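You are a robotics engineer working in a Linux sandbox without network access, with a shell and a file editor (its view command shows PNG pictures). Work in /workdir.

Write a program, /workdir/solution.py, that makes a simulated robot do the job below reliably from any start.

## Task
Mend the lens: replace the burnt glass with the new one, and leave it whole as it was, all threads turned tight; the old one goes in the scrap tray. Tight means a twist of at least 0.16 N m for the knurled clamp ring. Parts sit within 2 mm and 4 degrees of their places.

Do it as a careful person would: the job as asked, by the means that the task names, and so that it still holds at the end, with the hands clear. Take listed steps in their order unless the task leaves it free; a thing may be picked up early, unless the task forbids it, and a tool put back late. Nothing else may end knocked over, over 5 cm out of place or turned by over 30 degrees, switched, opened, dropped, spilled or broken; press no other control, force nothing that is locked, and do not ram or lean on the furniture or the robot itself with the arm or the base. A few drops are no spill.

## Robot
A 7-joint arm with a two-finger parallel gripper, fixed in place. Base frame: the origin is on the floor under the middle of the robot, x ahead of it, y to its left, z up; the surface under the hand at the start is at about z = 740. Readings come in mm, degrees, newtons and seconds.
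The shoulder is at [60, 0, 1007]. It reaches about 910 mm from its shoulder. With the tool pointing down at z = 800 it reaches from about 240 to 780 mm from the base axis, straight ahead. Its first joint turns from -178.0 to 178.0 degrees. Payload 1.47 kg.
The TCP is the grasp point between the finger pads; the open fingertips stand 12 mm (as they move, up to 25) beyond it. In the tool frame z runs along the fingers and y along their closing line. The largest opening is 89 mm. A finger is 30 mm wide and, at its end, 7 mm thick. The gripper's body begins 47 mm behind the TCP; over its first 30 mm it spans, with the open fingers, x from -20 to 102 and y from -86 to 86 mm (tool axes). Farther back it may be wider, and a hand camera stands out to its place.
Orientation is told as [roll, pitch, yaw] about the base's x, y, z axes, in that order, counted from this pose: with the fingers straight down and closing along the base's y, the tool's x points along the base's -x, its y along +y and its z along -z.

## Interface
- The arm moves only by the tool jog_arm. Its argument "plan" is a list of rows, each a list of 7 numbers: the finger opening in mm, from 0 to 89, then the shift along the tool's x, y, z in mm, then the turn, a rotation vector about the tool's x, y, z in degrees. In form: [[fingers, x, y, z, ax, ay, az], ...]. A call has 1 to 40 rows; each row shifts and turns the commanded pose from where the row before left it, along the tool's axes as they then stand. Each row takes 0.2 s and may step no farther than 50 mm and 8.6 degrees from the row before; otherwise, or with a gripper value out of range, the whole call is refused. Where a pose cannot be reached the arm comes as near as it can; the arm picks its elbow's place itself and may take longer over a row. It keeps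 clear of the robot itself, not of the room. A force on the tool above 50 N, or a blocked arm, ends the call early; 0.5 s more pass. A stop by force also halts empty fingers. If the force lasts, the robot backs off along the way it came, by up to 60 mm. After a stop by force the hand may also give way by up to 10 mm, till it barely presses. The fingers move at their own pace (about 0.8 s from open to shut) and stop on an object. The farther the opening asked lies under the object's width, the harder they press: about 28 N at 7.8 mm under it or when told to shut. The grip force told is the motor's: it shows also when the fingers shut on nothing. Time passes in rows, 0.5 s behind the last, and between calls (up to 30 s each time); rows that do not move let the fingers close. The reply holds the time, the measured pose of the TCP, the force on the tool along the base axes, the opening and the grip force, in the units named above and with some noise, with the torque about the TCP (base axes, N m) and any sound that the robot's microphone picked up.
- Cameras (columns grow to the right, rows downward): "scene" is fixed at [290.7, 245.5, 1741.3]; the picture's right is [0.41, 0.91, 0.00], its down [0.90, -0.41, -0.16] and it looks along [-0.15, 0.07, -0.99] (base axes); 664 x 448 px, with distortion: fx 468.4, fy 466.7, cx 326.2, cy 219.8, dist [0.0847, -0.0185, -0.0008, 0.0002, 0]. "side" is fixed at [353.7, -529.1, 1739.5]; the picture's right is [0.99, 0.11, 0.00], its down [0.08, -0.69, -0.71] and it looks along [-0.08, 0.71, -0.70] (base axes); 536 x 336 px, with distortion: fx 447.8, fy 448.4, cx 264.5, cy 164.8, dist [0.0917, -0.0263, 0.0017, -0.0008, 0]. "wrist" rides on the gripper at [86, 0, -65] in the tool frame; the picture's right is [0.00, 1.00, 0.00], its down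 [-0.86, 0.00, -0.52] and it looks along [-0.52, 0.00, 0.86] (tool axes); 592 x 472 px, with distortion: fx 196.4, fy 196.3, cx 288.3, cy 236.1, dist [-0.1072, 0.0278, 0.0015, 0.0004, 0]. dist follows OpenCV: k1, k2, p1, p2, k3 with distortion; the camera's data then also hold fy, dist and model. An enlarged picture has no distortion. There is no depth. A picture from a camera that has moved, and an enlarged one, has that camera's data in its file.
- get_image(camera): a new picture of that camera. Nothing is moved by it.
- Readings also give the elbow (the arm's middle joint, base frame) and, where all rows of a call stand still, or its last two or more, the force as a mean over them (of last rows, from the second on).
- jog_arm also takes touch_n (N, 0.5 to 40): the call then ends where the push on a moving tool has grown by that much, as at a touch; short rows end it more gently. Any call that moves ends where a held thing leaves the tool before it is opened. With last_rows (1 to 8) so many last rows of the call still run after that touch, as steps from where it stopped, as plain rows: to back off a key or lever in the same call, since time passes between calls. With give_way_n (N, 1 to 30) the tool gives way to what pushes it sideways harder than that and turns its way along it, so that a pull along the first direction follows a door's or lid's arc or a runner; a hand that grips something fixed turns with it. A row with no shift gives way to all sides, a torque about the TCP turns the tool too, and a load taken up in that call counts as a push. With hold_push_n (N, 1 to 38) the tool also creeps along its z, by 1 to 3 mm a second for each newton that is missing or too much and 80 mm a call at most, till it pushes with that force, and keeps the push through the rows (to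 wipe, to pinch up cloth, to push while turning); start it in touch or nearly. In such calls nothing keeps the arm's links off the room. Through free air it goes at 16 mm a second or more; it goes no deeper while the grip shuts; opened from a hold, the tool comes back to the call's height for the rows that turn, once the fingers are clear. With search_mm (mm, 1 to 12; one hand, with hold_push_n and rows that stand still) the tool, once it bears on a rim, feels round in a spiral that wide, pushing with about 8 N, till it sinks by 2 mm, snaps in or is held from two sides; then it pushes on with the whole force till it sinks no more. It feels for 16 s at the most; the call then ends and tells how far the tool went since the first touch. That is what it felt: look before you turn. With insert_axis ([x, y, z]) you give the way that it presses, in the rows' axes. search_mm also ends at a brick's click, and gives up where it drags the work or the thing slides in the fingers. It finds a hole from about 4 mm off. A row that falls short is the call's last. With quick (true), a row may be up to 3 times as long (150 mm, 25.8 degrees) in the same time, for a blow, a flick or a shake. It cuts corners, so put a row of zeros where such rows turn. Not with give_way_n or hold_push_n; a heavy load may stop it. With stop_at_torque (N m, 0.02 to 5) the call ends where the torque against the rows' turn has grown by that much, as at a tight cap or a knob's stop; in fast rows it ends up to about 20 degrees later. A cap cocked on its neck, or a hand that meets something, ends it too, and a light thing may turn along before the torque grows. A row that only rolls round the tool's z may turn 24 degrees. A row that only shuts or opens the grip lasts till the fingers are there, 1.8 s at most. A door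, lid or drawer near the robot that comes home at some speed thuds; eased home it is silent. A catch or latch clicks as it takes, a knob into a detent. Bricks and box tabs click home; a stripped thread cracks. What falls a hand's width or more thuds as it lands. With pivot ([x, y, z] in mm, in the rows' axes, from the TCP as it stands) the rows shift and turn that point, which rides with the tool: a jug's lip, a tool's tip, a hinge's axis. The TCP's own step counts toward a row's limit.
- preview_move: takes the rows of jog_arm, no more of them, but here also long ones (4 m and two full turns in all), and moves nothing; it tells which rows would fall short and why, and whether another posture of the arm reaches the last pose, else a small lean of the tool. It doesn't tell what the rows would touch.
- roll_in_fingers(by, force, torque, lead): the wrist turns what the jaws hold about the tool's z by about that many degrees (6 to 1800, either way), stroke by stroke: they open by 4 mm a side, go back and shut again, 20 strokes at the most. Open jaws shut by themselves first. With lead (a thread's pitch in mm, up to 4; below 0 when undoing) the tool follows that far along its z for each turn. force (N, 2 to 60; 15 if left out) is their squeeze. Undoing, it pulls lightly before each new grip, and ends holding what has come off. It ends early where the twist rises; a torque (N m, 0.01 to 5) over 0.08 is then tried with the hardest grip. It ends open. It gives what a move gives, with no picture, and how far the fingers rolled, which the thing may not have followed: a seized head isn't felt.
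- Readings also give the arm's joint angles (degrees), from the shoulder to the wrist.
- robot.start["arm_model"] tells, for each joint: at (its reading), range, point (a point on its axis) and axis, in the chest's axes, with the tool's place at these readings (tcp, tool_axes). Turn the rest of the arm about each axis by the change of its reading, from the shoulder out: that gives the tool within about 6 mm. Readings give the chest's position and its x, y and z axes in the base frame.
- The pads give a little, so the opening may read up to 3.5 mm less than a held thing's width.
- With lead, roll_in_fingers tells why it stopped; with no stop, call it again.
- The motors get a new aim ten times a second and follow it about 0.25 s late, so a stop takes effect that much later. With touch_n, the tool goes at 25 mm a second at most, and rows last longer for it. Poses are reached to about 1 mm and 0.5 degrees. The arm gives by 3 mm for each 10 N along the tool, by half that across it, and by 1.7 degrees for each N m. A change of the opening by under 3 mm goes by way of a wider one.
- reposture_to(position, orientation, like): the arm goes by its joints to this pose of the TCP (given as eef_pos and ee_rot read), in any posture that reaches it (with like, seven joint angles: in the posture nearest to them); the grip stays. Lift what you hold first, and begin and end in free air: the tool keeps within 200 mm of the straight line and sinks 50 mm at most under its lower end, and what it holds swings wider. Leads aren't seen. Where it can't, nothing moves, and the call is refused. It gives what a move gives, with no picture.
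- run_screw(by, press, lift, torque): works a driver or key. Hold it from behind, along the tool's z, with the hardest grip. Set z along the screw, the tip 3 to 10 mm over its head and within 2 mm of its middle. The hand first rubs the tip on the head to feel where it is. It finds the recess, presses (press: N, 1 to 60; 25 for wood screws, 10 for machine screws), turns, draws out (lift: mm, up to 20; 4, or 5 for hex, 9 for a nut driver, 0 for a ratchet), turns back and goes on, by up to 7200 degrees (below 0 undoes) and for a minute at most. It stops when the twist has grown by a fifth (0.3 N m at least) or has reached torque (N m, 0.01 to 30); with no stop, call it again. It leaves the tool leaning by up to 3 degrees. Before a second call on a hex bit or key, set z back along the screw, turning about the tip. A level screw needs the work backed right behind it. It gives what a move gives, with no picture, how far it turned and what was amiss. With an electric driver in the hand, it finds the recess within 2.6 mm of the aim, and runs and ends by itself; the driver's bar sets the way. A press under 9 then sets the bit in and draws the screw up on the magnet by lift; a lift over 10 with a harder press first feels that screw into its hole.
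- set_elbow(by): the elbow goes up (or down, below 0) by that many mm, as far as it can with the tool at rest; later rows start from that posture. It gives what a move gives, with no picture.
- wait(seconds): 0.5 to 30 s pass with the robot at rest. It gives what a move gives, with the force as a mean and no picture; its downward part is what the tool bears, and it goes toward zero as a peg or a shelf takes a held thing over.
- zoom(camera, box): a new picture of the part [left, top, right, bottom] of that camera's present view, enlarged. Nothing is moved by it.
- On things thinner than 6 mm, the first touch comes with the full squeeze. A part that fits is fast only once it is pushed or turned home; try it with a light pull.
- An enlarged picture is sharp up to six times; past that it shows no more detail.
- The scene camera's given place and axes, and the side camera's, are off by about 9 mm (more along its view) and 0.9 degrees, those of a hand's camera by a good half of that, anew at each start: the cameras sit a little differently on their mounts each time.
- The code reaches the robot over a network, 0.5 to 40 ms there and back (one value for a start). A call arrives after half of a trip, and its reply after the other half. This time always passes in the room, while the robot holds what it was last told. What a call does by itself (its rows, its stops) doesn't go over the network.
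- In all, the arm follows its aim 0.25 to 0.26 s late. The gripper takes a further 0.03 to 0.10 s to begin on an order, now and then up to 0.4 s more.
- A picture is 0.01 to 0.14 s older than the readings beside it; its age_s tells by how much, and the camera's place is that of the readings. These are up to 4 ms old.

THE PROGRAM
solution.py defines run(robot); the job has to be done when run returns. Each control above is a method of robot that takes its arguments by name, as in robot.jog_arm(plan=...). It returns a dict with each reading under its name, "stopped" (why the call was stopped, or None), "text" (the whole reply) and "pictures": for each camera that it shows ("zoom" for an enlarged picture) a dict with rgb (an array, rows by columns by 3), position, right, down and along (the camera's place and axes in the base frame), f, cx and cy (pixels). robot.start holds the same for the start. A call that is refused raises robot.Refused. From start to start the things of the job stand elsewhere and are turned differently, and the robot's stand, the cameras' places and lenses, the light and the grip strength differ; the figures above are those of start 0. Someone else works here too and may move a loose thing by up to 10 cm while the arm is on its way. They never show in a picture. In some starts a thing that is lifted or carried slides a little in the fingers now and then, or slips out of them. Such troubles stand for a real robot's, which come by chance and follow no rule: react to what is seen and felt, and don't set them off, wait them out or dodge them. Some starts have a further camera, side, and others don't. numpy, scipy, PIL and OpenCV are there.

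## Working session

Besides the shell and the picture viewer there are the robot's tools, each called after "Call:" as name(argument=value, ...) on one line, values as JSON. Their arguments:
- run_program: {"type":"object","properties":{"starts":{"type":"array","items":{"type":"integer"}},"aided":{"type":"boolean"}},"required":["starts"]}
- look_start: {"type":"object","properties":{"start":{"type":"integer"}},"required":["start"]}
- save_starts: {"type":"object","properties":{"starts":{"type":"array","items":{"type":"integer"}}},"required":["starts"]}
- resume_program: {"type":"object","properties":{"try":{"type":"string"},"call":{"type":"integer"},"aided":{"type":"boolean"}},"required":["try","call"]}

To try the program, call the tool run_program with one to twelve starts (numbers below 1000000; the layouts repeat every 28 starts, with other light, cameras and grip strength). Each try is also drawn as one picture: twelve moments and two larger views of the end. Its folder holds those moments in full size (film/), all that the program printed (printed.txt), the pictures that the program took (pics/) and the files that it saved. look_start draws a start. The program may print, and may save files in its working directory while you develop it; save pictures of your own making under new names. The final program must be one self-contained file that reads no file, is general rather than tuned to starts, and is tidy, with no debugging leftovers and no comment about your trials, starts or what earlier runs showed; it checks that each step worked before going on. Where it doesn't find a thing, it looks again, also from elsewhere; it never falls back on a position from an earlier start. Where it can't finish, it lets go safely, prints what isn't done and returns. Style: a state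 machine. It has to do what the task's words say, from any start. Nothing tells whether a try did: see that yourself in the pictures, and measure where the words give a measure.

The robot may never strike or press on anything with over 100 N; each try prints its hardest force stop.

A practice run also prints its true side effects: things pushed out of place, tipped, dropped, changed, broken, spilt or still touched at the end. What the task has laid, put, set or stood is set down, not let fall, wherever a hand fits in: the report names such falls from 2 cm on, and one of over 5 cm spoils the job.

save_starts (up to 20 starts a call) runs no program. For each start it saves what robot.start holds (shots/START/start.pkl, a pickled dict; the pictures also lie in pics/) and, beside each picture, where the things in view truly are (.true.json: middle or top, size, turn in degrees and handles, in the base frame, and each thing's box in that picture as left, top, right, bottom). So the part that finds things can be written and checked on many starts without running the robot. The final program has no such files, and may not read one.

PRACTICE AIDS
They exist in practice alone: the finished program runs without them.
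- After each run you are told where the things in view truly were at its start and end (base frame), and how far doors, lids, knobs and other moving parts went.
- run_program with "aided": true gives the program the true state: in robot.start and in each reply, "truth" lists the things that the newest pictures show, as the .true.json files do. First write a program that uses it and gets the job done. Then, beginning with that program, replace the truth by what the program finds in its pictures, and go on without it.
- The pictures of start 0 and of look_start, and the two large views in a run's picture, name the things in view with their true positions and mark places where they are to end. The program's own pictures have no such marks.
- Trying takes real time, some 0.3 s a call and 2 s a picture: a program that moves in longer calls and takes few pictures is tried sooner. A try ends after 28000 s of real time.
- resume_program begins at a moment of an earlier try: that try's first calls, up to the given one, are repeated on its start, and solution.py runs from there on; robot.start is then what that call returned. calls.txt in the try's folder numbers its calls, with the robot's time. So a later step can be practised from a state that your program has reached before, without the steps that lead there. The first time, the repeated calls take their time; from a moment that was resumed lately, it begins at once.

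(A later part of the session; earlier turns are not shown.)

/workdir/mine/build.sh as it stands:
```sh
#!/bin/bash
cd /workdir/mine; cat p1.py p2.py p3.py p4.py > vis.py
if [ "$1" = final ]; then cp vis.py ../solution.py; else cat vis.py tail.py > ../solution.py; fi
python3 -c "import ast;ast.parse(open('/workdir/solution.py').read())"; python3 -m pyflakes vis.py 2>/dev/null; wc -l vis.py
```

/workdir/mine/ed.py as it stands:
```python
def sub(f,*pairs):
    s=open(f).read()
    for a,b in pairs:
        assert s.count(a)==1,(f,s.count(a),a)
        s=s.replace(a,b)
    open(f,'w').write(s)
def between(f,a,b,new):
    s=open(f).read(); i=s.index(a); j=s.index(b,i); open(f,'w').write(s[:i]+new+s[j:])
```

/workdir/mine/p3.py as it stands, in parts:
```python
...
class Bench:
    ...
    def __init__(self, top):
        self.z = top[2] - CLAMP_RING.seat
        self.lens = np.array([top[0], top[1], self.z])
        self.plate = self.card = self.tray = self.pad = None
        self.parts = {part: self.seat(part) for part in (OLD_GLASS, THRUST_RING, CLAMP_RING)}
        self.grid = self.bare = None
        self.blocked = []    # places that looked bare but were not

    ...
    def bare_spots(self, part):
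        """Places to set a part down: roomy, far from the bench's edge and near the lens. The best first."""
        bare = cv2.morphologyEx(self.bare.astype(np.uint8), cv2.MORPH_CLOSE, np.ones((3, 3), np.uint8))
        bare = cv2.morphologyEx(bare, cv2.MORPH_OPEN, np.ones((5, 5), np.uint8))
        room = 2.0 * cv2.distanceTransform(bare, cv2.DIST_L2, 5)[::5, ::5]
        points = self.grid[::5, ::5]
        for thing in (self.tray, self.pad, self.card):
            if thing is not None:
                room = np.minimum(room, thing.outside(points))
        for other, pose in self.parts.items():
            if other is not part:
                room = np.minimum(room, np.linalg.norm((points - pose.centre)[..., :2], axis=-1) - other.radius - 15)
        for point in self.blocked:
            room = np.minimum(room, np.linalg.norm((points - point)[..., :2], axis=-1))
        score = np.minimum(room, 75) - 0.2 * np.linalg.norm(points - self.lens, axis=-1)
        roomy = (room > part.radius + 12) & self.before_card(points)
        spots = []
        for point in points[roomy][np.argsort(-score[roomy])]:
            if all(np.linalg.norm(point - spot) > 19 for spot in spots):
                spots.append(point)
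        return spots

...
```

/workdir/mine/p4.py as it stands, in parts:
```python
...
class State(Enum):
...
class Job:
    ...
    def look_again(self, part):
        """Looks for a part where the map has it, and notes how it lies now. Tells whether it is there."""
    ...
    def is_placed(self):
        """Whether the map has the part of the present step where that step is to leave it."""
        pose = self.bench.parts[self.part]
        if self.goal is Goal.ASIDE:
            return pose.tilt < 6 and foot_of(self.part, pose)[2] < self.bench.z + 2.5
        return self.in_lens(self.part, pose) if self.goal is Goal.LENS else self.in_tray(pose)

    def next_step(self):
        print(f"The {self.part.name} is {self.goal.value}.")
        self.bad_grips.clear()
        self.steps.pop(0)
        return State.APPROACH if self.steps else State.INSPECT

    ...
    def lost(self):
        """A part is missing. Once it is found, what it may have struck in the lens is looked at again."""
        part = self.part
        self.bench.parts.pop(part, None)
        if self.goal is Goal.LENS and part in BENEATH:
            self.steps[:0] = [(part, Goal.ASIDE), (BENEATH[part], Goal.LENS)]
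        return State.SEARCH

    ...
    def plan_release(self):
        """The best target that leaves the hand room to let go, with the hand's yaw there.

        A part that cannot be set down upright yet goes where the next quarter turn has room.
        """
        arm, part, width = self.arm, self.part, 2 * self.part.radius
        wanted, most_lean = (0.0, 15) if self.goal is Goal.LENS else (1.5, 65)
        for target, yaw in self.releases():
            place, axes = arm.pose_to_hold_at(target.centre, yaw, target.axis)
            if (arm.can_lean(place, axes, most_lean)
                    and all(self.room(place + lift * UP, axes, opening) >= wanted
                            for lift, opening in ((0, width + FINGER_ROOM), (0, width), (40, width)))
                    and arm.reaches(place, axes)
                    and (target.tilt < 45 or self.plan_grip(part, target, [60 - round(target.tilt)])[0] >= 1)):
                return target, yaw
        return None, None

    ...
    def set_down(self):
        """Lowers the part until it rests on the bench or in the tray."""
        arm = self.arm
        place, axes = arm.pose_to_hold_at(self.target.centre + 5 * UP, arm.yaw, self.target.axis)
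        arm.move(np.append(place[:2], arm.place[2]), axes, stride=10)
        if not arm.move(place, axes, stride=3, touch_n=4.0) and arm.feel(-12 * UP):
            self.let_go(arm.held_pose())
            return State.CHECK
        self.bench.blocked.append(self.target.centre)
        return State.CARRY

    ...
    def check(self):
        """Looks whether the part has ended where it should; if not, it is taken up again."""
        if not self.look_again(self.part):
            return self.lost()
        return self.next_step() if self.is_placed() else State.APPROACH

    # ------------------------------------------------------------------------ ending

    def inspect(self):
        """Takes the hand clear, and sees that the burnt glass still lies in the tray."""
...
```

View /workdir/runs/025_start95/film.png

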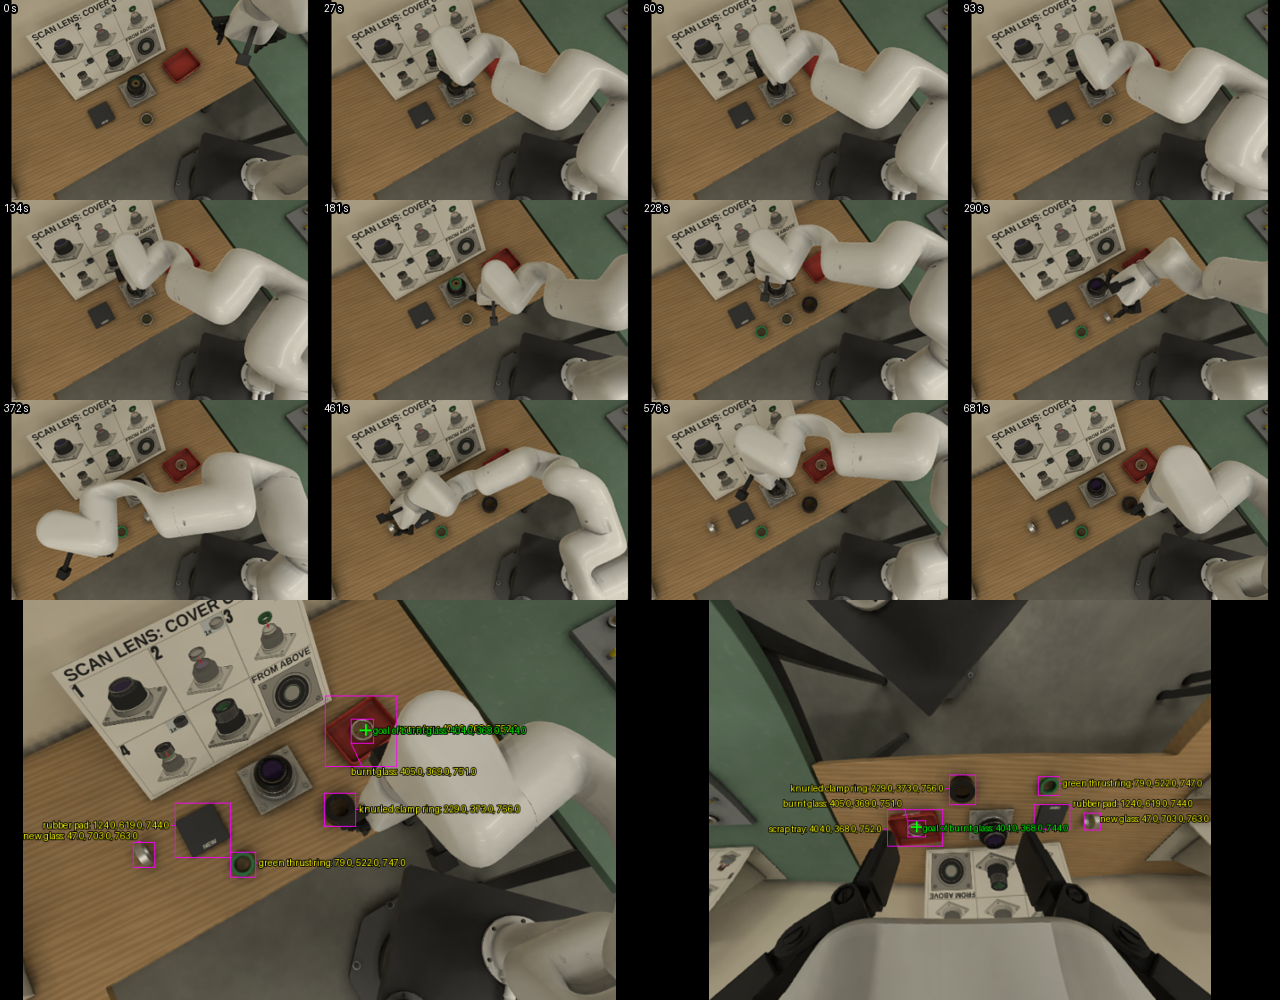

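```bash
cd /workdir/mine && sed -n '362,470p' ../runs/025_start95/log.txt | cut -c1-210; sed -n '585,612p' ../runs/025_start95/log.txt | cut -c1-210
```

```text
  200 preview_move {'rows': 8, 'g': 0.0, 'd': [205.2, 109.8, 14.2, -0.0, 15.1, -0.0]}
  201 jog_ {'rows': 35, 'g': 0.0, 'd': [263.2, 110.6, 0.1, -0.1, -0.0, -0.1]} t411.6 p[53.4, 689.0, 819.4] r[0.1, 45.1, -42.9] F[0.3, -0.9, -0.3] Mz-0.04 w45.2 g24.1 j7 -56.0 
      TRUTH new glass [156.0, 443.0, 804.0] -> [37.0, 704.0, 803.0] tilt 92 yaw 47.0
  202 zoom {'camera': 'wrist', 'box': [204, 204, 380, 344]}
    FIT new glass top [ 42.61 699.13 802.82] tilt 90.4 sup 0.85 like True dguess [-2.6  3.1 -4.8] cpu 0.2 err [ 0.2  0.3 -0.1] ttilt 92
    BENCH ('plate', ([258.0, 513.0], 43.5)) ('card', ([375.0, 664.0], 45.0)) ('tray', ([406.0, 367.0], 141.0)) ('pad', ([124.0, 615.0], 45.0))
    HOLD [-1.3   0.04 22.19] [-0.711 -0.015 -0.703] target [ 43.8 697.5 763. ]
STATE set_down new glass ASIDE cpu 96
  203 jog_ {'rows': 1, 'g': 0.0, 'd': [-1.3, -0.3, -1.3, 0.4, -0.4, -0.8]} t412.6 p[55.1, 687.5, 819.7] r[0.3, 45.1, -41.9] F[-0.4, 0.5, 0.6] Mz0.01 w45.2 g23.9 j7 -56.9 
  204 jog_ {'touch_n': 4.0, 'rows': 12, 'g': 0.0, 'd': [-24.4, -0.5, 25.1, -0.1, -0.4, -0.1]} t415.5 p[54.4, 688.1, 785.0] r[0.4, 44.3, -41.8] F[-0.4, 0.2, -1.0] Mz0.0 w45.2 g23.7 j7 -57.9 
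      TRUTH new glass [38.0, 703.0, 803.0] -> [38.0, 703.0, 768.0] tilt 92 yaw 48.0
  205 jog_ {'touch_n': 3.0, 'rows': 13, 'g': 0.0, 'd': [-8.4, -0.1, 8.6, 0.0, 0.0, 0.0]} t417.9 p[53.3, 689.0, 779.6] r[0.4, 44.3, -41.8] F[0.4, -0.5, 1.6] Mz-0.02 w45.2 g24.5 j7 -58.0 stopped in row 9: the for
      TRUTH new glass [38.0, 703.0, 768.0] -> [37.0, 704.0, 763.0] tilt 92 yaw 48.0
  206 jog_ {'rows': 2, 'g': 60.0, 'd': [0.0, 0.0, 0.0, 0.0, 0.0, 0.0]} t419.0 p[54.3, 689.3, 779.3] r[0.4, 44.3, -41.8] F[0.35, -0.1, 0.08] Mz0.03 w60.4 g0.1 j7 -58.1 
      TRUTH new glass [37.0, 704.0, 763.0] -> [36.0, 705.0, 763.0] tilt 90 yaw 48.0
  207 jog_ {'rows': 6, 'g': 60.0, 'd': [-0.0, 0.0, -38.5, 0.0, 0.0, 0.0]} t420.8 p[73.0, 669.9, 805.8] r[0.6, 44.3, -41.8] F[0.1, -0.6, 0.5] Mz0.01 w60.4 g0.0 j7 -58.4 
STATE check new glass ASIDE cpu 96
  208 zoom {'camera': 'wrist', 'box': [228, 185, 357, 289]}
    FIT new glass top [ 41.73 699.47 762.28] tilt 88.5 sup 0.55 like True dguess [-0.8  0.6 -0.5] cpu 0.4 err [ 0.2 -0.5 -0.9] ttilt 90
  209 zoom {'camera': 'wrist', 'box': [202, 165, 383, 309]}
    FIT new glass top [ 41.63 700.1  761.03] tilt 89.3 sup 0.00 like True dguess [-0.9  1.2 -1.8] cpu 0.4 err [ 0.1  0.2 -2.1] ttilt 90
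    FIT new glass top [ 33.94 712.37 762.  ] tilt 17.3 sup 0.17 like True dguess [-3.1  8.4  7.3] cpu 0.3 err [-0.6  5.7 -8.2] ttilt 90
    FIT new glass top [ 54.59 706.43 762.64] tilt 91.0 sup 0.00 like True dguess [10.   2.5 -0.1] cpu 0.1 err [11.1  1.5 -0.2] ttilt 90
    FIT new glass top [ 40.34 704.6  769.08] tilt 61.6 sup 0.22 like True dguess [-1.   0.6  3.9] cpu 0.4 err [0.7 5.1 2.5] ttilt 90
STATE approach new glass ASIDE cpu 97
  210 preview_move {'rows': 2, 'g': 60.0, 'd': [-16.2, 1.0, 31.6, 0.1, 15.7, 0.4]}
  211 preview_move {'rows': 2, 'g': 60.0, 'd': [-16.2, 1.0, 31.6, 0.1, 15.7, 0.4]}
  212 preview_move {'rows': 2, 'g': 60.0, 'd': [-16.2, 1.0, 31.6, 0.1, 15.7, 0.4]}
  213 preview_move {'rows': 2, 'g': 60.0, 'd': [-16.2, 1.0, 31.6, 0.1, 15.7, 0.4]}
  214 preview_move {'rows': 2, 'g': 60.0, 'd': [-16.2, 1.0, 31.6, 0.1, 15.7, 0.4]}
  215 preview_move {'rows': 2, 'g': 60.0, 'd': [-16.2, 1.0, 31.6, 0.1, 15.7, 0.4]}
  216 preview_move {'rows': 2, 'g': 60.0, 'd': [0.8, 1.1, 44.0, 0.2, 0.7, 0.4]}
  217 jog_ {'rows': 4, 'g': 60.0, 'd': [4.8, 0.8, 2.0, 0.2, 0.7, 0.4]} t424.3 p[70.5, 673.8, 808.1] r[0.3, 45.0, -41.9] F[0.4, -0.7, 0.4] Mz-0.02 w60.4 g0.1 j7 -58.6 
  218 zoom {'camera': 'wrist', 'box': [227, 191, 355, 294]}
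    FIT new glass top [ 41.66 699.76 761.49] tilt 89.2 sup 0.55 like True dguess [-0.2  0.4 -1.5] cpu 0.4 err [ 0.2 -0.1 -1.6] ttilt 90
  219 zoom {'camera': 'wrist', 'box': [201, 171, 381, 314]}
    FIT new glass top [ 41.48 699.85 761.19] tilt 89.3 sup 0.00 like True dguess [-0.4  0.5 -1.8] cpu 0.4 err [-0.  -0.  -1.9] ttilt 90
    FIT new glass top [ 33.66 713.58 761.16] tilt 16.7 sup 0.18 like True dguess [-2.7  9.2  6.2] cpu 0.3 err [-1.3  6.7 -9. ] ttilt 90
    FIT new glass top [ 48.94 723.29 773.69] tilt 90.8 sup 0.00 like True dguess [ 5.1 18.9 10.7] cpu 0.1 err [ 5.5 17.7 10.8] ttilt 90
    FIT new glass top [ 42.04 699.33 763.2 ] tilt 63.4 sup 0.29 like True dguess [ 1.4 -5.1 -2.3] cpu 0.3 err [ 10.8 -10.4  -3.2] ttilt 90
STATE grasp new glass ASIDE cpu 99
  220 preview_move {'rows': 2, 'g': 60.0, 'd': [-20.9, -0.2, 30.5, -0.5, 15.0, 0.6]}
  221 preview_move {'rows': 2, 'g': 60.0, 'd': [-20.9, -0.2, 30.5, -0.5, 15.0, 0.6]}
  222 preview_move {'rows': 2, 'g': 60.0, 'd': [-20.9, -0.2, 30.5, -0.5, 15.0, 0.6]}
  223 preview_move {'rows': 2, 'g': 60.0, 'd': [-20.9, -0.2, 30.5, -0.5, 15.0, 0.6]}
  224 preview_move {'rows': 2, 'g': 60.0, 'd': [-20.9, -0.2, 30.5, -0.5, 15.0, 0.6]}
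  225 preview_move {'rows': 2, 'g': 60.0, 'd': [-20.9, -0.2, 30.5, -0.5, 15.0, 0.6]}
  226 preview_move {'rows': 2, 'g': 60.0, 'd': [-3.9, -0.1, 43.1, -0.4, -0.0, 0.7]}
  227 jog_ {'touch_n': 4.0, 'rows': 8, 'g': 60.0, 'd': [-3.9, -0.5, 29.6, -0.4, -0.0, 0.7]} t428.5 p[57.4, 685.9, 784.9] r[0.3, 45.0, -42.9] F[-0.3, -0.4, -0.7] Mz0.0 w60.4 g0.1 j7 -57.7 
  228 jog_ {'touch_n': 4.0, 'rows': 4, 'g': 60.0, 'd': [-0.1, -0.6, 14.1, 0.3, 0.0, -0.0]} t429.8 p[49.0, 692.3, 775.1] r[-0.4, 45.3, -43.3] F[-0.9, 0.5, 0.6] Mz0.02 w60.4 g0.1 j7 -57.7 
  229 jog_ {'rows': 1, 'g': 60.0, 'd': [-0.6, 0.5, -0.3, -0.1, -0.3, -0.3]} t430.5 p[49.9, 692.4, 774.8] r[-0.2, 44.6, -42.7] F[0.3, -0.7, -0.3] Mz-0.02 w60.4 g0.1 j7 -57.7 
  230 jog_ {'rows': 4, 'g': 0.0, 'd': [0.0, 0.0, 0.0, 0.0, 0.0, 0.0]} t432.3 p[50.1, 692.4, 774.9] r[-0.2, 44.6, -42.7] F[0.06, 0.12, 0.08] Mz0.01 w45.2 g24.5 j7 -57.7 
  231 jog_ {'touch_n': 7.0, 'rows': 9, 'g': 0.0, 'd': [5.6, -0.0, -5.7, 0.0, 0.0, 0.0]} t434.6 p[50.1, 692.3, 782.4] r[-0.2, 44.6, -42.7] F[0.3, -0.1, -0.5] Mz-0.02 w45.2 g24.5 j7 -57.4 
      TRUTH new glass [37.0, 705.0, 763.0] -> [37.0, 705.0, 770.0] tilt 90 yaw 48.0
STATE carry new glass ASIDE cpu 100
  232 jog_ {'rows': 5, 'g': 0.0, 'd': [24.2, -0.1, -24.6, 0.0, 0.0, 0.0]} t436.1 p[49.8, 691.5, 815.6] r[-0.2, 44.6, -42.7] F[0.13, 0.01, -0.3] Mz0.04 w45.2 g24.6 j7 -55.9 
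      TRUTH new glass [37.0, 705.0, 770.0] -> [36.0, 704.0, 803.0] tilt 90 yaw 48.0
  233 get_image {'camera': 'wrist'}
  234 preview_move {'rows': 2, 'g': 0.0, 'd': [-35.5, 7.3, 22.2, -0.0, -0.0, -0.3]}
  235 preview_move {'rows': 2, 'g': 0.0, 'd': [-52.7, 7.1, 9.5, -0.1, 15.4, -0.1]}
  236 preview_move {'rows': 2, 'g': 0.0, 'd': [-50.9, 7.1, 7.7, -0.1, 15.4, -0.1]}
  237 jog_ {'rows': 5, 'g': 0.0, 'd': [-6.0, 7.4, -7.7, -0.0, -0.0, -0.3]} t439.2 p[61.5, 690.9, 818.2] r[0.4, 44.7, -42.2] F[-0.24, -0.08, -0.41] Mz-0.01 w45.2 g24.7 j7 -57.0 
      TRUTH new glass [36.0, 704.0, 803.0] -> [48.0, 703.0, 806.0] tilt 90 yaw 48.0
  238 zoom {'camera': 'wrist', 'box': [205, 204, 381, 344]}
    FIT new glass top [ 53.78 698.11 805.72] tilt 88.1 sup 0.83 like True dguess [ 0.4  0.  -0.6] cpu 0.3 err [ 0.3  0.2 -0.5] ttilt 90
    BENCH ('plate', ([258.0, 513.0], 43.5)) ('card', ([375.0, 664.0], 45.0)) ('tray', ([406.0, 367.0], 141.0)) ('pad', ([124.0, 615.0], 45.0))
    HOLD [-1.27  0.04 16.31] [-0.687 -0.011 -0.726] target [ 53.8 697.6 763. ]
STATE set_down new glass ASIDE cpu 101
  239 jog_ {'rows': 1, 'g': 0.0, 'd': [-0.6, -0.3, -0.5, 0.3, 1.9, -0.4]} t440.4 p[62.7, 690.8, 818.4] r[0.4, 46.5, -41.8] F[0.3, -0.8, -0.9] Mz-0.01 w45.2 g24.9 j7 -58.8 
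      TRUTH new glass [48.0, 703.0, 806.0] -> [49.0, 703.0, 807.0] tilt 92 yaw 48.0
  240 jog_ {'touch_n': 4.0, 'rows': 13, 'g': 0.0, 'd': [-27.6, -1.3, 26.5, 0.0, 0.1, -0.2]} t443.6 p[61.7, 689.4, 780.4] r[0.3, 46.5, -41.8] F[-0.6, 0.3, 0.4] Mz-0.01 w45.2 g24.8 j7 -60.6 
      TRUTH new glass [49.0, 703.0, 807.0] -> [48.0, 702.0, 769.0] tilt 92 yaw 48.0
  241 jog_ {'touch_n': 3.0, 'rows': 13, 'g': 0.0, 'd': [-8.7, -0.0, 8.3, 0.0, 0.0, 0.0]} t446.1 p[61.7, 689.8, 774.4] r[0.3, 46.5, -41.8] F[0.6, 0.3, 0.9] Mz0.01 w45.2 g24.6 j7 -60.9 stopped in row 10: the forc
      TRUTH new glass [48.0, 702.0, 769.0] -> [48.0, 702.0, 763.0] tilt 92 yaw 48.0
  242 jog_ {'rows': 2, 'g': 60.0, 'd': [0.0, 0.0, 0.0, 0.0, 0.0, 0.0]} t447.2 p[61.7, 689.7, 774.3] r[0.7, 46.9, -41.5] F[-0.09, -0.26, -0.08] Mz0.01 w59.6 g0.1 j7 -61.3 
      TRUTH new glass [48.0, 702.0, 763.0] -> [47.0, 703.0, 763.0] tilt 90 yaw 48.0
  243 jog_ {'rows': 6, 'g': 60.0, 'd': [-0.0, -0.0, -38.5, 0.0, 0.0, 0.0]} t449.0 p[83.7, 670.6, 801.1] r[0.8, 47.0, -41.5] F[0.7, -0.6, 0.0] Mz0.0 w59.6 g0.0 j7 -61.7 
STATE check new glass ASIDE cpu 101
  244 zoom {'camera': 'wrist', 'box': [225, 188, 357, 294]}
    FIT new glass top [ 52.66 698.55 761.75] tilt 89.4 sup 0.62 like True dguess [-1.   1.4 -0.5] cpu 0.6 err [ 0.2  0.6 -1.3] ttilt 90
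  245 zoom {'camera': 'wrist', 'box': [199, 168, 383, 315]}
    FIT new glass top [ 52.44 698.67 761.85] tilt 89.5 sup 0.00 like True dguess [-1.2  1.5 -0.4] cpu 0.6 err [-0.1  0.8 -1.2] ttilt 90
    FIT new glass top [ 44.36 712.06 758.73] tilt 14.3 sup 0.14 like True dguess [-3.7  9.8  4.5] cpu 0.4 err [ -2.1   7.3 -11.5] ttilt 90
    FIT new glass top [ 62.51 710.58 758.85] tilt 91.3 sup 0.00 like True dguess [ 6.9  8.3 -3.4] cpu 0.1 err [ 8.   8.1 -4. ] ttilt 90
    FIT new glass top [ 49.6  708.42 770.61] tilt 39.2 sup 0.21 like True dguess [-2.8  6.1  5.9] cpu 0.5 err [4.9 1.3 1.8] ttilt 90
STATE approach new glass ASIDE cpu 104
  246 preview_move {'rows': 2, 'g': 60.0, 'd': [-13.8, 0.0, 29.0, -0.2, 13.0, 0.8]}
  247 preview_move {'rows': 2, 'g': 60.0, 'd': [3.2, 0.1, 41.8, -0.1, -2.0, 0.8]}
  248 jog_ {'rows': 4, 'g': 60.0, 'd': [7.2, -0.4, -2.0, -0.1, -2.0, 0.8]} t453.1 p[80.2, 672.3, 807.6] r[-0.2, 45.0, -42.7] F[-0.1, 0.3, -0.3] Mz0.01 w59.6 g0.0 j7 -59.0 
  249 zoom {'camera': 'wrist', 'box': [228, 192, 357, 295]}
    FIT new glass top [ 52.94 697.6  764.11] tilt 89.5 sup 0.51 like True dguess [ 0.  -0.7  1.1] cpu 0.4 err [ 0.4 -0.3  1.1] ttilt 90
  250 zoom {'camera': 'wrist', 'box': [203, 172, 383, 315]}
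    FIT new glass top [ 54.03 697.11 758.81] tilt 83.2 sup 0.32 like False dguess [ 1.1 -1.2 -4.2] cpu 0.4 err [ 1.4 -1.1 -5.1] ttilt 90
    FIT new glass top [ 43.96 712.54 757.57] tilt 17.1 sup 0.15 like True dguess [-3.4  9.1  2.6] cpu 0.3 err [ -2.4   7.4 -12.6] ttilt 90
    FIT new glass top [ 60.42 722.34 762.34] tilt 89.4 sup 0.00 like True dguess [ 5.5 18.9 -0.7] cpu 0.1 err [ 5.9 19.3 -0.7] ttilt 90
    FIT new glass top [ 51.51 703.73 768.3 ] tilt 60.6 sup 0.20 like True dguess [-0.2  0.3  2.8] cpu 0.3 err [0.6 6.  1.6] ttilt 90
STATE grasp new glass ASIDE cpu 106
  251 preview_move {'rows': 2, 'g': 60.0, 'd': [-21.3, 0.2, 29.4, 0.1, 15.0, -0.2]}
  252 preview_move {'rows': 2, 'g': 60.0, 'd': [-4.3, 0.2, 42.0, 0.1, -0.0, -0.3]}
  253 jog_ {'touch_n': 4.0, 'rows': 8, 'g': 60.0, 'd': [-4.3, 0.3, 28.5, 0.1, -0.0, -0.3]} t457.3 p[67.0, 684.5, 785.0] r[0.3, 44.8, -42.2] F[0.0, -0.2, 0.4] Mz-0.03 w59.2 g0.1 j7 -58.9 
  254 jog_ {'touch_n': 4.0, 'rows': 4, 'g': 60.0, 'd': [-1.0, 0.2, 13.3, 0.2, 0.2, 0.1]} t458.6 p[60.7, 689.8, 774.3] r[-0.4, 45.0, -42.7] F[-0.6, -0.5, -0.5] Mz0.01 w59.5 g0.2 j7 -59.1 
  255 jog_ {'rows': 1, 'g': 60.0, 'd': [0.7, 0.5, -0.1, -0.1, -0.0, -0.3]} t459.4 p[60.4, 690.1, 774.2] r[0.0, 44.8, -42.1] F[0.7, 0.8, -0.1] Mz0.0 w59.2 g0.1 j7 -59.2 
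  256 jog_ {'rows': 1, 'g': 60.0, 'd': [0.5, 0.5, -0.5, -0.2, 0.2, 0.2]} t460.1 p[60.3, 691.4, 775.5] r[0.0, 44.8, -42.1] F[0.1, 0.5, 0.2] Mz-0.03 w59.7 g0.1 j7 -59.2 
  257 jog_ {'rows': 1, 'g': 60.0, 'd': [-1.1, -0.4, -0.2, -0.2, 0.2, 0.2]} t460.8 p[60.7, 690.2, 775.6] r[0.4, 45.3, -42.3] F[-0.6, 0.6, 1.4] Mz-0.01 w59.7 g0.0 j7 -59.1 
  258 jog_ {'rows': 4, 'g': 0.0, 'd': [0.0, 0.0, 0.0, 0.0, 0.0, 0.0]} t462.6 p[60.9, 690.3, 775.2] r[0.4, 45.2, -42.3] F[-0.08, -0.12, 0.04] Mz0.03 w45.1 g24.2 j7 -59.1 
  259 jog_ {'touch_n': 7.0, 'rows': 9, 'g': 0.0, 'd': [5.7, 0.0, -5.6, 0.0, 0.0, 0.0]} t464.9 p[61.8, 690.4, 783.0] r[0.4, 45.2, -42.3] F[0.3, -0.8, -0.6] Mz-0.01 w45.1 g24.6 j7 -58.8 
      TRUTH new glass [47.0, 703.0, 763.0] -> [48.0, 703.0, 771.0] tilt 90 yaw 48.0
STATE carry new glass ASIDE cpu 106
  260 jog_ {'rows': 5, 'g': 0.0, 'd': [24.3, 0.2, -24.1, 0.0, 0.0, 0.0]} t466.4 p[61.1, 690.2, 817.9] r[0.4, 45.2, -42.3] F[-0.11, 0.12, 0.03] Mz-0.01 w45.1 g24.9 j7 -57.1 
      TRUTH new glass [49.0, 702.0, 805.0] -> [47.0, 703.0, 805.0] tilt 91 yaw 48.0
  323 jog_ {'touch_n': 4.0, 'rows': 13, 'g': 0.0, 'd': [-27.2, 0.1, 24.4, 0.1, 0.2, -0.1]} t533.6 p[60.6, 689.3, 779.4] r[0.4, 46.8, -42.3] F[0.4, -0.6, -0.5] Mz0.02 w45.4 g24.9 j7 -59.9 
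      TRUTH new glass [47.0, 703.0, 805.0] -> [47.0, 702.0, 768.0] tilt 91 yaw 48.0
  324 jog_ {'touch_n': 3.0, 'rows': 13, 'g': 0.0, 'd': [-8.7, -0.1, 8.2, 0.0, 0.0, 0.0]} t535.8 p[61.4, 689.7, 774.2] r[0.4, 46.8, -42.3] F[-0.3, -0.1, 0.7] Mz-0.03 w45.4 g24.8 j7 -60.2 stopped in row 9: the fo
      TRUTH new glass [47.0, 702.0, 768.0] -> [48.0, 703.0, 763.0] tilt 91 yaw 48.0
  325 jog_ {'rows': 2, 'g': 60.0, 'd': [0.0, 0.0, 0.0, 0.0, 0.0, 0.0]} t537.1 p[61.4, 689.7, 774.2] r[0.4, 46.8, -42.3] F[0.09, -0.24, 0.01] Mz-0.01 w59.3 g0.1 j7 -60.2 
  326 jog_ {'rows': 6, 'g': 60.0, 'd': [0.0, 0.0, -38.5, -0.0, 0.0, 0.0]} t538.9 p[82.9, 670.7, 801.1] r[0.5, 46.8, -42.3] F[-0.1, 0.6, -1.1] Mz-0.01 w59.3 g0.1 j7 -60.5 
STATE check new glass ASIDE cpu 123
  327 zoom {'camera': 'wrist', 'box': [225, 189, 357, 294]}
    FIT new glass top [ 52.4  697.31 763.05] tilt 88.5 sup 0.50 like True dguess [-0.7 -0.1  1.2] cpu 0.4 err [-0.1 -0.6 -0.1] ttilt 90
  328 zoom {'camera': 'wrist', 'box': [199, 168, 383, 315]}
    FIT new glass top [ 52.01 698.05 762.15] tilt 89.5 sup 0.00 like True dguess [-1.1  0.6  0.3] cpu 0.6 err [-0.5  0.2 -0.9] ttilt 90
    FIT new glass top [ 43.88 711.61 758.01] tilt 14.9 sup 0.14 like True dguess [-3.7  9.1  4.1] cpu 0.4 err [ -2.6   6.8 -12.2] ttilt 90
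    FIT new glass top [ 63.39 714.69 766.33] tilt 89.7 sup 0.00 like True dguess [ 8.3 12.1  4.5] cpu 0.1 err [ 8.9 12.1  3.3] ttilt 90
    FIT new glass top [ 48.59 705.53 759.87] tilt 60.6 sup 0.20 like True dguess [-3.3  3.  -4.5] cpu 0.4 err [-2.6  7.5 -6.8] ttilt 90
STATE approach new glass ASIDE cpu 125
  329 preview_move {'rows': 2, 'g': 60.0, 'd': [-14.5, -0.9, 28.1, 0.3, 13.2, 0.2]}
  330 preview_move {'rows': 2, 'g': 60.0, 'd': [2.5, -0.9, 40.9, 0.3, -1.8, 0.1]}
  331 jog_ {'rows': 4, 'g': 60.0, 'd': [6.6, -1.0, -2.8, 0.3, -1.8, 0.1]} t543.0 p[80.3, 671.3, 807.5] r[-0.4, 45.0, -42.9] F[-0.26, -0.11, -0.29] Mz0.01 w59.3 g0.1 j7 -58.6 
  332 zoom {'camera': 'wrist', 'box': [228, 191, 357, 294]}
    FIT new glass top [ 54.27 697.44 770.26] tilt 90.5 sup 0.52 like True dguess [1.8 0.2 7.3] cpu 0.5 err [ 1.9 -0.3  7.3] ttilt 90
  333 zoom {'camera': 'wrist', 'box': [202, 171, 382, 315]}
    FIT new glass top [ 52.5  696.91 764.26] tilt 89.6 sup 0.00 like True dguess [ 0.1 -0.4  1.3] cpu 0.5 err [-0.  -1.   1.2] ttilt 90
    FIT new glass top [ 44.54 715.24 756.03] tilt 13.7 sup 0.14 like True dguess [-2.4 12.9  1. ] cpu 0.4 err [ -3.8  11.1 -14.3] ttilt 90
    FIT new glass top [ 58.87 721.25 756.23] tilt 91.2 sup 0.00 like True dguess [ 4.5 18.9 -6.8] cpu 0.1 err [ 4.4 18.3 -6.6] ttilt 90
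    FIT new glass top [ 52.42 698.69 759.4 ] tilt 64.3 sup 0.36 like True dguess [ 1.2 -3.7 -6.1] cpu 0.4 err [10.2 -9.  -6.9] ttilt 90
STATE search new glass ASIDE cpu 128
  334 jog_ {'rows': 2, 'g': 89.0, 'd': [0.0, 0.0, 0.0, 0.0, 0.0, 0.0]} t546.3 p[80.3, 671.2, 807.4] r[-0.4, 45.0, -42.9] F[-0.16, 0.15, 0.07] Mz0.01 w88.5 g0.0 j7 -58.6 
```

```bash
cd /workdir/mine && python3 - <<'E'
from ed import *
sub('p4.py',
('[60 - round(target.tilt)]','[63 - round(target.tilt)]'),
('''        if not self.look_again(self.part):
            return self.lost()
        return self.next_step() if self.is_placed() else State.APPROACH
''','''        if not self.look_again(self.part):
            return self.lost()
        if self.is_placed():
            return self.next_step()
        self.bench.spoilt.append(self.target.centre)
        return State.APPROACH
'''),
('self.bench.blocked.append','self.bench.spoilt.append'))
sub('p3.py',('self.blocked = []    # places that looked bare but were not','self.spoilt = []     # places where setting a part down did not work out'),
('for point in self.blocked:','for point in self.spoilt:'))
E
./build.sh; python3 /tmp/v7.py
```

```text
1530 vis.py
0 [193. 508. 755.] 0 cam up by 0 0.8
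30 [193. 508. 755.] 0 cam up by 30 0.7
-30 [193. 508. 755.] 0 cam up by -30 0.7
45 None 4.0
-45 [197. 502. 763.] 90 cam up by 45 1.3
60 [167. 474. 763.] 90 cam up by -30 5.8
-60 [195. 501. 763.] 90 cam up by 30 1.0
75 [167. 474. 763.] 90 cam up by -15 4.3
-75 [193. 501. 763.] 90 cam up by 15 1.6
90 [167. 474. 763.] 90 cam up by 0 4.8
-90 [191. 501. 763.] 90 cam up by 0 2.1
120 [167. 474. 763.] 90 cam up by 30 2.8
-120 [173. 451. 763.] 90 cam up by -30 2.7
135 [180. 454. 763.] 90 cam up by 45 3.9
-135 None 4.6
150 [470. 225. 763.] 90 cam up by 60 15.5
-150 [193. 508. 740.] 180 cam up by 30 2.1
165 [193. 508. 740.] 180 cam up by -15 2.0
180 [193. 508. 740.] 180 cam up by 0 2.0
021_start34 [535. 539. 740.] [ 0.01  0.01 -1.  ] [(-120, -2.9), (135, -10.9), (150, -5.6), (-150, -2.6), (165, -8.6), (-165, -8.6), (180, -7.6)]
021_start39 [311. 561. 764.] [-0.41  0.38  0.83] [(-10, -9.0), (20, -11.5), (-20, -8.7), (30, -4.4)]
```

Call:
run_program(starts=[97,112,113,114,115,116,117,118,119,120,121,122], aided=true)

```text
start 97: the program ran to its end; ended at 497 s after 242 calls; force stops 0; side effects: none; picture: runs/026_start97/film.png
truly, at the start (base frame, mm): new glass middle [125.0, 487.0, 753.0], turned -115.0 degrees; green thrust ring middle [258.0, 442.0, 824.0], turned -45.0 degrees; knurled clamp ring middle [258.0, 442.0, 819.0], turned -45.0 degrees; burnt glass middle [258.0, 442.0, 814.0], turned -45.0 degrees; lens scrap top [372.0, 274.0, 744.0], turned -47.0 degrees; lens leaflet middle [347.0, 591.0, 873.0], turned -40.0 degrees; rubber pad middle [163.0, 524.0, 744.0], turned -37.0 degrees; scrap tray middle [372.0, 274.0, 752.0], turned -47.0 degrees
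truly, at the end (base frame, mm): new glass middle [258.0, 441.0, 814.0], turned -134.0 degrees; green thrust ring middle [258.0, 442.0, 824.0], turned -44.0 degrees; knurled clamp ring middle [258.0, 442.0, 819.0], turned 138.0 degrees; burnt glass middle [372.0, 276.0, 751.0], turned -45.0 degrees; lens scrap top [372.0, 274.0, 744.0], turned -47.0 degrees; scrap tray middle [372.0, 274.0, 752.0], turned -47.0 degrees; lens leaflet middle [347.0, 591.0, 873.0], turned -40.0 degrees; rubber pad middle [163.0, 524.0, 744.0], turned -37.0 degrees
The clamp ring is set aside.
The thrust ring is set aside.
The burnt glass is laid in the scrap tray.
The new glass is fitted to the lens.
The thrust ring is fitted to the lens.
The clamp ring is fitted to the lens.
The lens is mended.

start 112: the program ran to its end; ended at 470 s after 250 calls; force stops 0; side effects: none; picture: runs/026_start112/film.png
truly, at the start (base frame, mm): new glass middle [302.0, 377.0, 753.0], turned -122.0 degrees; green thrust ring middle [258.0, 442.0, 824.0], turned -45.0 degrees; knurled clamp ring middle [258.0, 442.0, 819.0], turned -45.0 degrees; burnt glass middle [258.0, 442.0, 814.0], turned -45.0 degrees; lens scrap top [379.0, 178.0, 744.0], turned -26.0 degrees; scrap tray middle [379.0, 178.0, 752.0], turned -26.0 degrees
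truly, at the end (base frame, mm): new glass middle [258.0, 442.0, 814.0], turned -123.0 degrees; green thrust ring middle [258.0, 442.0, 824.0], turned -45.0 degrees; knurled clamp ring middle [258.0, 442.0, 819.0], turned -121.0 degrees; burnt glass middle [375.0, 174.0, 751.0], turned -150.0 degrees; lens scrap top [379.0, 178.0, 744.0], turned -26.0 degrees; scrap tray middle [379.0, 178.0, 752.0], turned -26.0 degrees
The clamp ring is set aside.
The thrust ring is set aside.
The burnt glass is laid in the scrap tray.
The new glass is fitted to the lens.
The thrust ring is fitted to the lens.
The clamp ring is fitted to the lens.
The lens is mended.

start 113: the program ran to its end; ended at 515 s after 273 calls; force stops 0; side effects: none; picture: runs/026_start113/film.png
truly, at the start (base frame, mm): new glass middle [98.0, 655.0, 752.0], turned 87.0 degrees; green thrust ring middle [223.0, 477.0, 824.0], turned -45.0 degrees; knurled clamp ring middle [223.0, 477.0, 819.0], turned -45.0 degrees; burnt glass middle [223.0, 477.0, 814.0], turned -45.0 degrees; lens scrap top [273.0, 272.0, 744.0], turned -48.0 degrees; lens leaflet middle [353.0, 607.0, 873.0], turned -45.0 degrees; rubber pad middle [88.0, 583.0, 744.0], turned -45.0 degrees; scrap tray middle [273.0, 272.0, 752.0], turned -48.0 degrees
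truly, at the end (base frame, mm): new glass middle [223.0, 478.0, 814.0], turned 87.0 degrees; green thrust ring middle [222.0, 477.0, 824.0], turned -46.0 degrees; knurled clamp ring middle [223.0, 477.0, 819.0], turned -105.0 degrees; burnt glass middle [270.0, 275.0, 751.0], turned -59.0 degrees; lens scrap top [273.0, 272.0, 744.0], turned -48.0 degrees; scrap tray middle [273.0, 272.0, 752.0], turned -48.0 degrees; lens leaflet middle [353.0, 607.0, 873.0], turned -45.0 degrees; rubber pad middle [88.0, 583.0, 744.0], turned -45.0 degrees
The clamp ring is set aside.
The thrust ring is set aside.
The burnt glass is laid in the scrap tray.
The new glass is set aside.
The new glass is fitted to the lens.
The thrust ring is fitted to the lens.
The clamp ring is fitted to the lens.
The lens is mended.

start 114: the program ran to its end; ended at 475 s after 251 calls; force stops 0; side effects: none; picture: runs/026_start114/film.png
truly, at the start (base frame, mm): new glass middle [259.0, 463.0, 747.0], turned 38.0 degrees; green thrust ring middle [293.0, 548.0, 824.0], turned -45.0 degrees; knurled clamp ring middle [293.0, 548.0, 819.0], turned -45.0 degrees; burnt glass middle [293.0, 548.0, 814.0], turned -45.0 degrees; lens scrap top [375.0, 388.0, 744.0], turned -20.0 degrees; scrap tray middle [375.0, 388.0, 752.0], turned -20.0 degrees; lens leaflet middle [445.0, 651.0, 873.0], turned -46.0 degrees
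truly, at the end (base frame, mm): new glass middle [293.0, 548.0, 814.0], turned 39.0 degrees; green thrust ring middle [294.0, 548.0, 824.0], turned -44.0 degrees; knurled clamp ring middle [293.0, 548.0, 819.0], turned 139.0 degrees; burnt glass middle [376.0, 386.0, 751.0], turned -150.0 degrees; lens scrap top [375.0, 388.0, 744.0], turned -20.0 degrees; scrap tray middle [375.0, 388.0, 752.0], turned -20.0 degrees; lens leaflet middle [445.0, 651.0, 873.0], turned -46.0 degrees; rubber pad middle [159.0, 654.0, 744.0], turned -45.0 degrees
The clamp ring is set aside.
The thrust ring is set aside.
The burnt glass is laid in the scrap tray.
The new glass is fitted to the lens.
The thrust ring is fitted to the lens.
The clamp ring is fitted to the lens.
The lens is mended.

start 115: the program ran to its end; ended at 474 s after 250 calls; force stops 0; side effects: none; picture: runs/026_start115/film.png
truly, at the start (base frame, mm): new glass middle [249.0, 527.0, 747.0], turned -143.0 degrees; green thrust ring middle [329.0, 583.0, 824.0], turned -45.0 degrees; knurled clamp ring middle [329.0, 583.0, 819.0], turned -45.0 degrees; burnt glass middle [329.0, 583.0, 814.0], turned -45.0 degrees; lens scrap top [447.0, 411.0, 744.0], turned -74.0 degrees; scrap tray middle [447.0, 411.0, 752.0], turned -74.0 degrees
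truly, at the end (base frame, mm): new glass middle [328.0, 584.0, 814.0], turned -143.0 degrees; green thrust ring middle [329.0, 583.0, 824.0], turned -44.0 degrees; knurled clamp ring middle [329.0, 583.0, 819.0], turned 147.0 degrees; burnt glass middle [447.0, 412.0, 751.0], turned -45.0 degrees; lens scrap top [447.0, 411.0, 744.0], turned -74.0 degrees; scrap tray middle [447.0, 411.0, 752.0], turned -74.0 degrees; lens leaflet middle [411.0, 762.0, 873.0], turned -43.0 degrees; rubber pad middle [194.0, 689.0, 744.0], turned -45.0 degrees
The clamp ring is set aside.
The thrust ring is set aside.
The burnt glass is laid in the scrap tray.
The new glass is fitted to the lens.
The thrust ring is fitted to the lens.
The clamp ring is fitted to the lens.
The lens is mended.

start 116: the program ran to its end; ended at 467 s after 230 calls; force stops 0; side effects: none; picture: runs/026_start116/film.png
truly, at the start (base frame, mm): new glass middle [75.0, 453.0, 747.0], turned -168.0 degrees; green thrust ring middle [258.0, 442.0, 824.0], turned -45.0 degrees; knurled clamp ring middle [258.0, 442.0, 819.0], turned -45.0 degrees; burnt glass middle [258.0, 442.0, 814.0], turned -45.0 degrees; lens scrap top [394.0, 177.0, 744.0], turned -20.0 degrees; rubber pad middle [124.0, 548.0, 744.0], turned -45.0 degrees; lens leaflet middle [387.0, 552.0, 873.0], turned -45.0 degrees
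truly, at the end (base frame, mm): new glass middle [258.0, 442.0, 814.0], turned -168.0 degrees; green thrust ring middle [258.0, 442.0, 824.0], turned -45.0 degrees; knurled clamp ring middle [258.0, 442.0, 819.0], turned -107.0 degrees; burnt glass middle [396.0, 172.0, 751.0], turned -149.0 degrees; lens scrap top [394.0, 177.0, 744.0], turned -20.0 degrees; scrap tray middle [394.0, 177.0, 752.0], turned -20.0 degrees; lens leaflet middle [387.0, 552.0, 873.0], turned -45.0 degrees
The clamp ring is set aside.
The thrust ring is set aside.
The burnt glass is laid in the scrap tray.
The new glass is fitted to the lens.
The thrust ring is fitted to the lens.
The clamp ring is fitted to the lens.
The lens is mended.

start 117: the program ran to its end; ended at 527 s after 267 calls; force stops 0; side effects: none; picture: runs/026_start117/film.png
truly, at the start (base frame, mm): new glass middle [438.0, 401.0, 754.0], turned 142.0 degrees; green thrust ring middle [364.0, 407.0, 824.0], turned -45.0 degrees; knurled clamp ring middle [364.0, 407.0, 819.0], turned -45.0 degrees; burnt glass middle [364.0, 407.0, 814.0], turned -45.0 degrees; lens scrap top [506.0, 201.0, 744.0], turned -59.0 degrees; lens leaflet middle [508.0, 533.0, 873.0], turned -45.0 degrees; scrap tray middle [506.0, 201.0, 752.0], turned -59.0 degrees; rubber pad middle [230.0, 513.0, 744.0], turned -45.0 degrees
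truly, at the end (base frame, mm): new glass middle [364.0, 406.0, 814.0], turned 141.0 degrees; green thrust ring middle [365.0, 406.0, 824.0], turned -45.0 degrees; knurled clamp ring middle [364.0, 407.0, 819.0], turned 156.0 degrees; burnt glass middle [505.0, 199.0, 751.0], turned -180.0 degrees; lens scrap top [506.0, 201.0, 744.0], turned -59.0 degrees; scrap tray middle [506.0, 201.0, 752.0], turned -59.0 degrees; lens leaflet middle [508.0, 533.0, 873.0], turned -45.0 degrees; rubber pad middle [230.0, 513.0, 744.0], turned -45.0 degrees
The clamp ring is set aside.
The thrust ring is set aside.
The burnt glass is laid in the scrap tray.
The new glass is set aside.
The new glass slipped out of the fingers.
The new glass is fitted to the lens.
The thrust ring is fitted to the lens.
The clamp ring is fitted to the lens.
The lens is mended.

start 118: the program ran to its end; ended at 472 s after 231 calls; force stops 0; side effects: none; picture: runs/026_start118/film.png
truly, at the start (base frame, mm): new glass middle [509.0, 410.0, 747.0], turned 71.0 degrees; green thrust ring middle [435.0, 548.0, 824.0], turned -45.0 degrees; knurled clamp ring middle [435.0, 548.0, 819.0], turned -45.0 degrees; burnt glass middle [435.0, 548.0, 814.0], turned -45.0 degrees; lens scrap top [671.0, 399.0, 744.0], turned -60.0 degrees; rubber pad middle [301.0, 654.0, 744.0], turned -45.0 degrees
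truly, at the end (base frame, mm): new glass middle [435.0, 548.0, 814.0], turned 71.0 degrees; green thrust ring middle [435.0, 548.0, 824.0], turned -45.0 degrees; knurled clamp ring middle [435.0, 548.0, 819.0], turned -103.0 degrees; burnt glass middle [671.0, 401.0, 751.0], turned 178.0 degrees; lens scrap top [671.0, 399.0, 744.0], turned -60.0 degrees; scrap tray middle [671.0, 399.0, 752.0], turned -60.0 degrees; lens leaflet middle [531.0, 703.0, 873.0], turned -42.0 degrees
The clamp ring is set aside.
The thrust ring is set aside.
The burnt glass is laid in the scrap tray.
The new glass is fitted to the lens.
The thrust ring is fitted to the lens.
The clamp ring is fitted to the lens.
The lens is mended.

start 119: the program ran to its end; ended at 483 s after 249 calls; force stops 0; side effects: none; picture: runs/026_start119/film.png
truly, at the start (base frame, mm): new glass middle [166.0, 688.0, 753.0], turned -46.0 degrees; green thrust ring middle [364.0, 619.0, 824.0], turned -45.0 degrees; knurled clamp ring middle [364.0, 619.0, 819.0], turned -45.0 degrees; burnt glass middle [364.0, 619.0, 814.0], turned -45.0 degrees; lens scrap top [593.0, 417.0, 744.0], turned -56.0 degrees; rubber pad middle [218.0, 695.0, 744.0], turned -50.0 degrees
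truly, at the end (base frame, mm): new glass middle [364.0, 619.0, 814.0], turned -40.0 degrees; green thrust ring middle [364.0, 618.0, 824.0], turned -45.0 degrees; knurled clamp ring middle [364.0, 619.0, 819.0], turned -45.0 degrees; burnt glass middle [596.0, 417.0, 751.0], turned -179.0 degrees; lens scrap top [593.0, 417.0, 744.0], turned -56.0 degrees; scrap tray middle [593.0, 417.0, 752.0], turned -56.0 degrees; lens leaflet middle [469.0, 751.0, 873.0], turned -46.0 degrees
The clamp ring is set aside.
The thrust ring is set aside.
The burnt glass is laid in the scrap tray.
The new glass is fitted to the lens.
The thrust ring is fitted to the lens.
The clamp ring is fitted to the lens.
The lens is mended.

start 120: the program ran to its end; ended at 516 s after 261 calls; force stops 0; side effects: none; picture: runs/026_start120/film.png
truly, at the start (base frame, mm): new glass middle [102.0, 514.0, 747.0], turned -47.0 degrees; green thrust ring middle [364.0, 407.0, 824.0], turned -45.0 degrees; knurled clamp ring middle [364.0, 407.0, 819.0], turned -45.0 degrees; burnt glass middle [364.0, 407.0, 814.0], turned -45.0 degrees; lens scrap top [495.0, 185.0, 744.0], turned -52.0 degrees; scrap tray middle [495.0, 185.0, 752.0], turned -52.0 degrees
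truly, at the end (base frame, mm): new glass middle [365.0, 407.0, 814.0], turned -49.0 degrees; green thrust ring middle [364.0, 407.0, 824.0], turned -46.0 degrees; knurled clamp ring middle [364.0, 407.0, 819.0], turned -91.0 degrees; burnt glass middle [472.0, 173.0, 751.0], turned 178.0 degrees; lens scrap top [492.0, 183.0, 744.0], turned -52.0 degrees; scrap tray middle [492.0, 183.0, 752.0], turned -52.0 degrees; lens leaflet middle [515.0, 504.0, 873.0], turned -43.0 degrees; rubber pad middle [230.0, 513.0, 744.0], turned -45.0 degrees
The clamp ring is set aside.
The thrust ring is set aside.
The burnt glass is laid in the scrap tray.
The new glass is fitted to the lens.
The thrust ring is fitted to the lens.
The clamp ring is fitted to the lens.
The lens is mended.

start 121: the program ran to its end; ended at 477 s after 241 calls; force stops 0; side effects: none; picture: runs/026_start121/film.png
truly, at the start (base frame, mm): new glass middle [153.0, 550.0, 752.0], turned -37.0 degrees; green thrust ring middle [293.0, 477.0, 824.0], turned -45.0 degrees; knurled clamp ring middle [293.0, 477.0, 819.0], turned -45.0 degrees; burnt glass middle [293.0, 477.0, 814.0], turned -45.0 degrees; lens scrap top [523.0, 289.0, 744.0], turned -29.0 degrees; scrap tray middle [523.0, 289.0, 752.0], turned -29.0 degrees; lens leaflet middle [397.0, 636.0, 873.0], turned -42.0 degrees
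truly, at the end (base frame, mm): new glass middle [294.0, 477.0, 814.0], turned -38.0 degrees; green thrust ring middle [294.0, 477.0, 824.0], turned -45.0 degrees; knurled clamp ring middle [293.0, 477.0, 819.0], turned -80.0 degrees; burnt glass middle [525.0, 286.0, 751.0], turned -149.0 degrees; lens scrap top [523.0, 289.0, 744.0], turned -29.0 degrees; scrap tray middle [523.0, 289.0, 752.0], turned -29.0 degrees; lens leaflet middle [397.0, 636.0, 873.0], turned -42.0 degrees
The clamp ring is set aside.
The thrust ring is set aside.
The burnt glass is laid in the scrap tray.
The new glass is fitted to the lens.
The thrust ring is fitted to the lens.
The clamp ring is fitted to the lens.
The lens is mended.

start 122: the program ran to its end; ended at 501 s after 274 calls; force stops 0; side effects: none; picture: runs/026_start122/film.png
truly, at the start (base frame, mm): new glass middle [200.0, 471.0, 747.0], turned 78.0 degrees; green thrust ring middle [293.0, 548.0, 824.0], turned -45.0 degrees; knurled clamp ring middle [293.0, 548.0, 819.0], turned -45.0 degrees; burnt glass middle [293.0, 548.0, 814.0], turned -45.0 degrees; lens scrap top [425.0, 329.0, 744.0], turned -58.0 degrees; rubber pad middle [159.0, 654.0, 744.0], turned -45.0 degrees; red plug middle [-330.0, 699.0, 747.0], turned 135.0 degrees
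truly, at the end (base frame, mm): new glass middle [293.0, 548.0, 814.0], turned 78.0 degrees; green thrust ring middle [294.0, 548.0, 824.0], turned -43.0 degrees; knurled clamp ring middle [293.0, 548.0, 819.0], turned -168.0 degrees; burnt glass middle [425.0, 328.0, 751.0], turned -114.0 degrees; lens scrap top [425.0, 329.0, 744.0], turned -58.0 degrees; scrap tray middle [425.0, 329.0, 752.0], turned -58.0 degrees; lens leaflet middle [416.0, 681.0, 873.0], turned -49.0 degrees
The clamp ring is set aside.
The thrust ring is set aside.
The burnt glass slipped out of the fingers.
The burnt glass is laid in the scrap tray.
The new glass is fitted to the lens.
The thrust ring is fitted to the lens.
The clamp ring is fitted to the lens.
The lens is mended.
```

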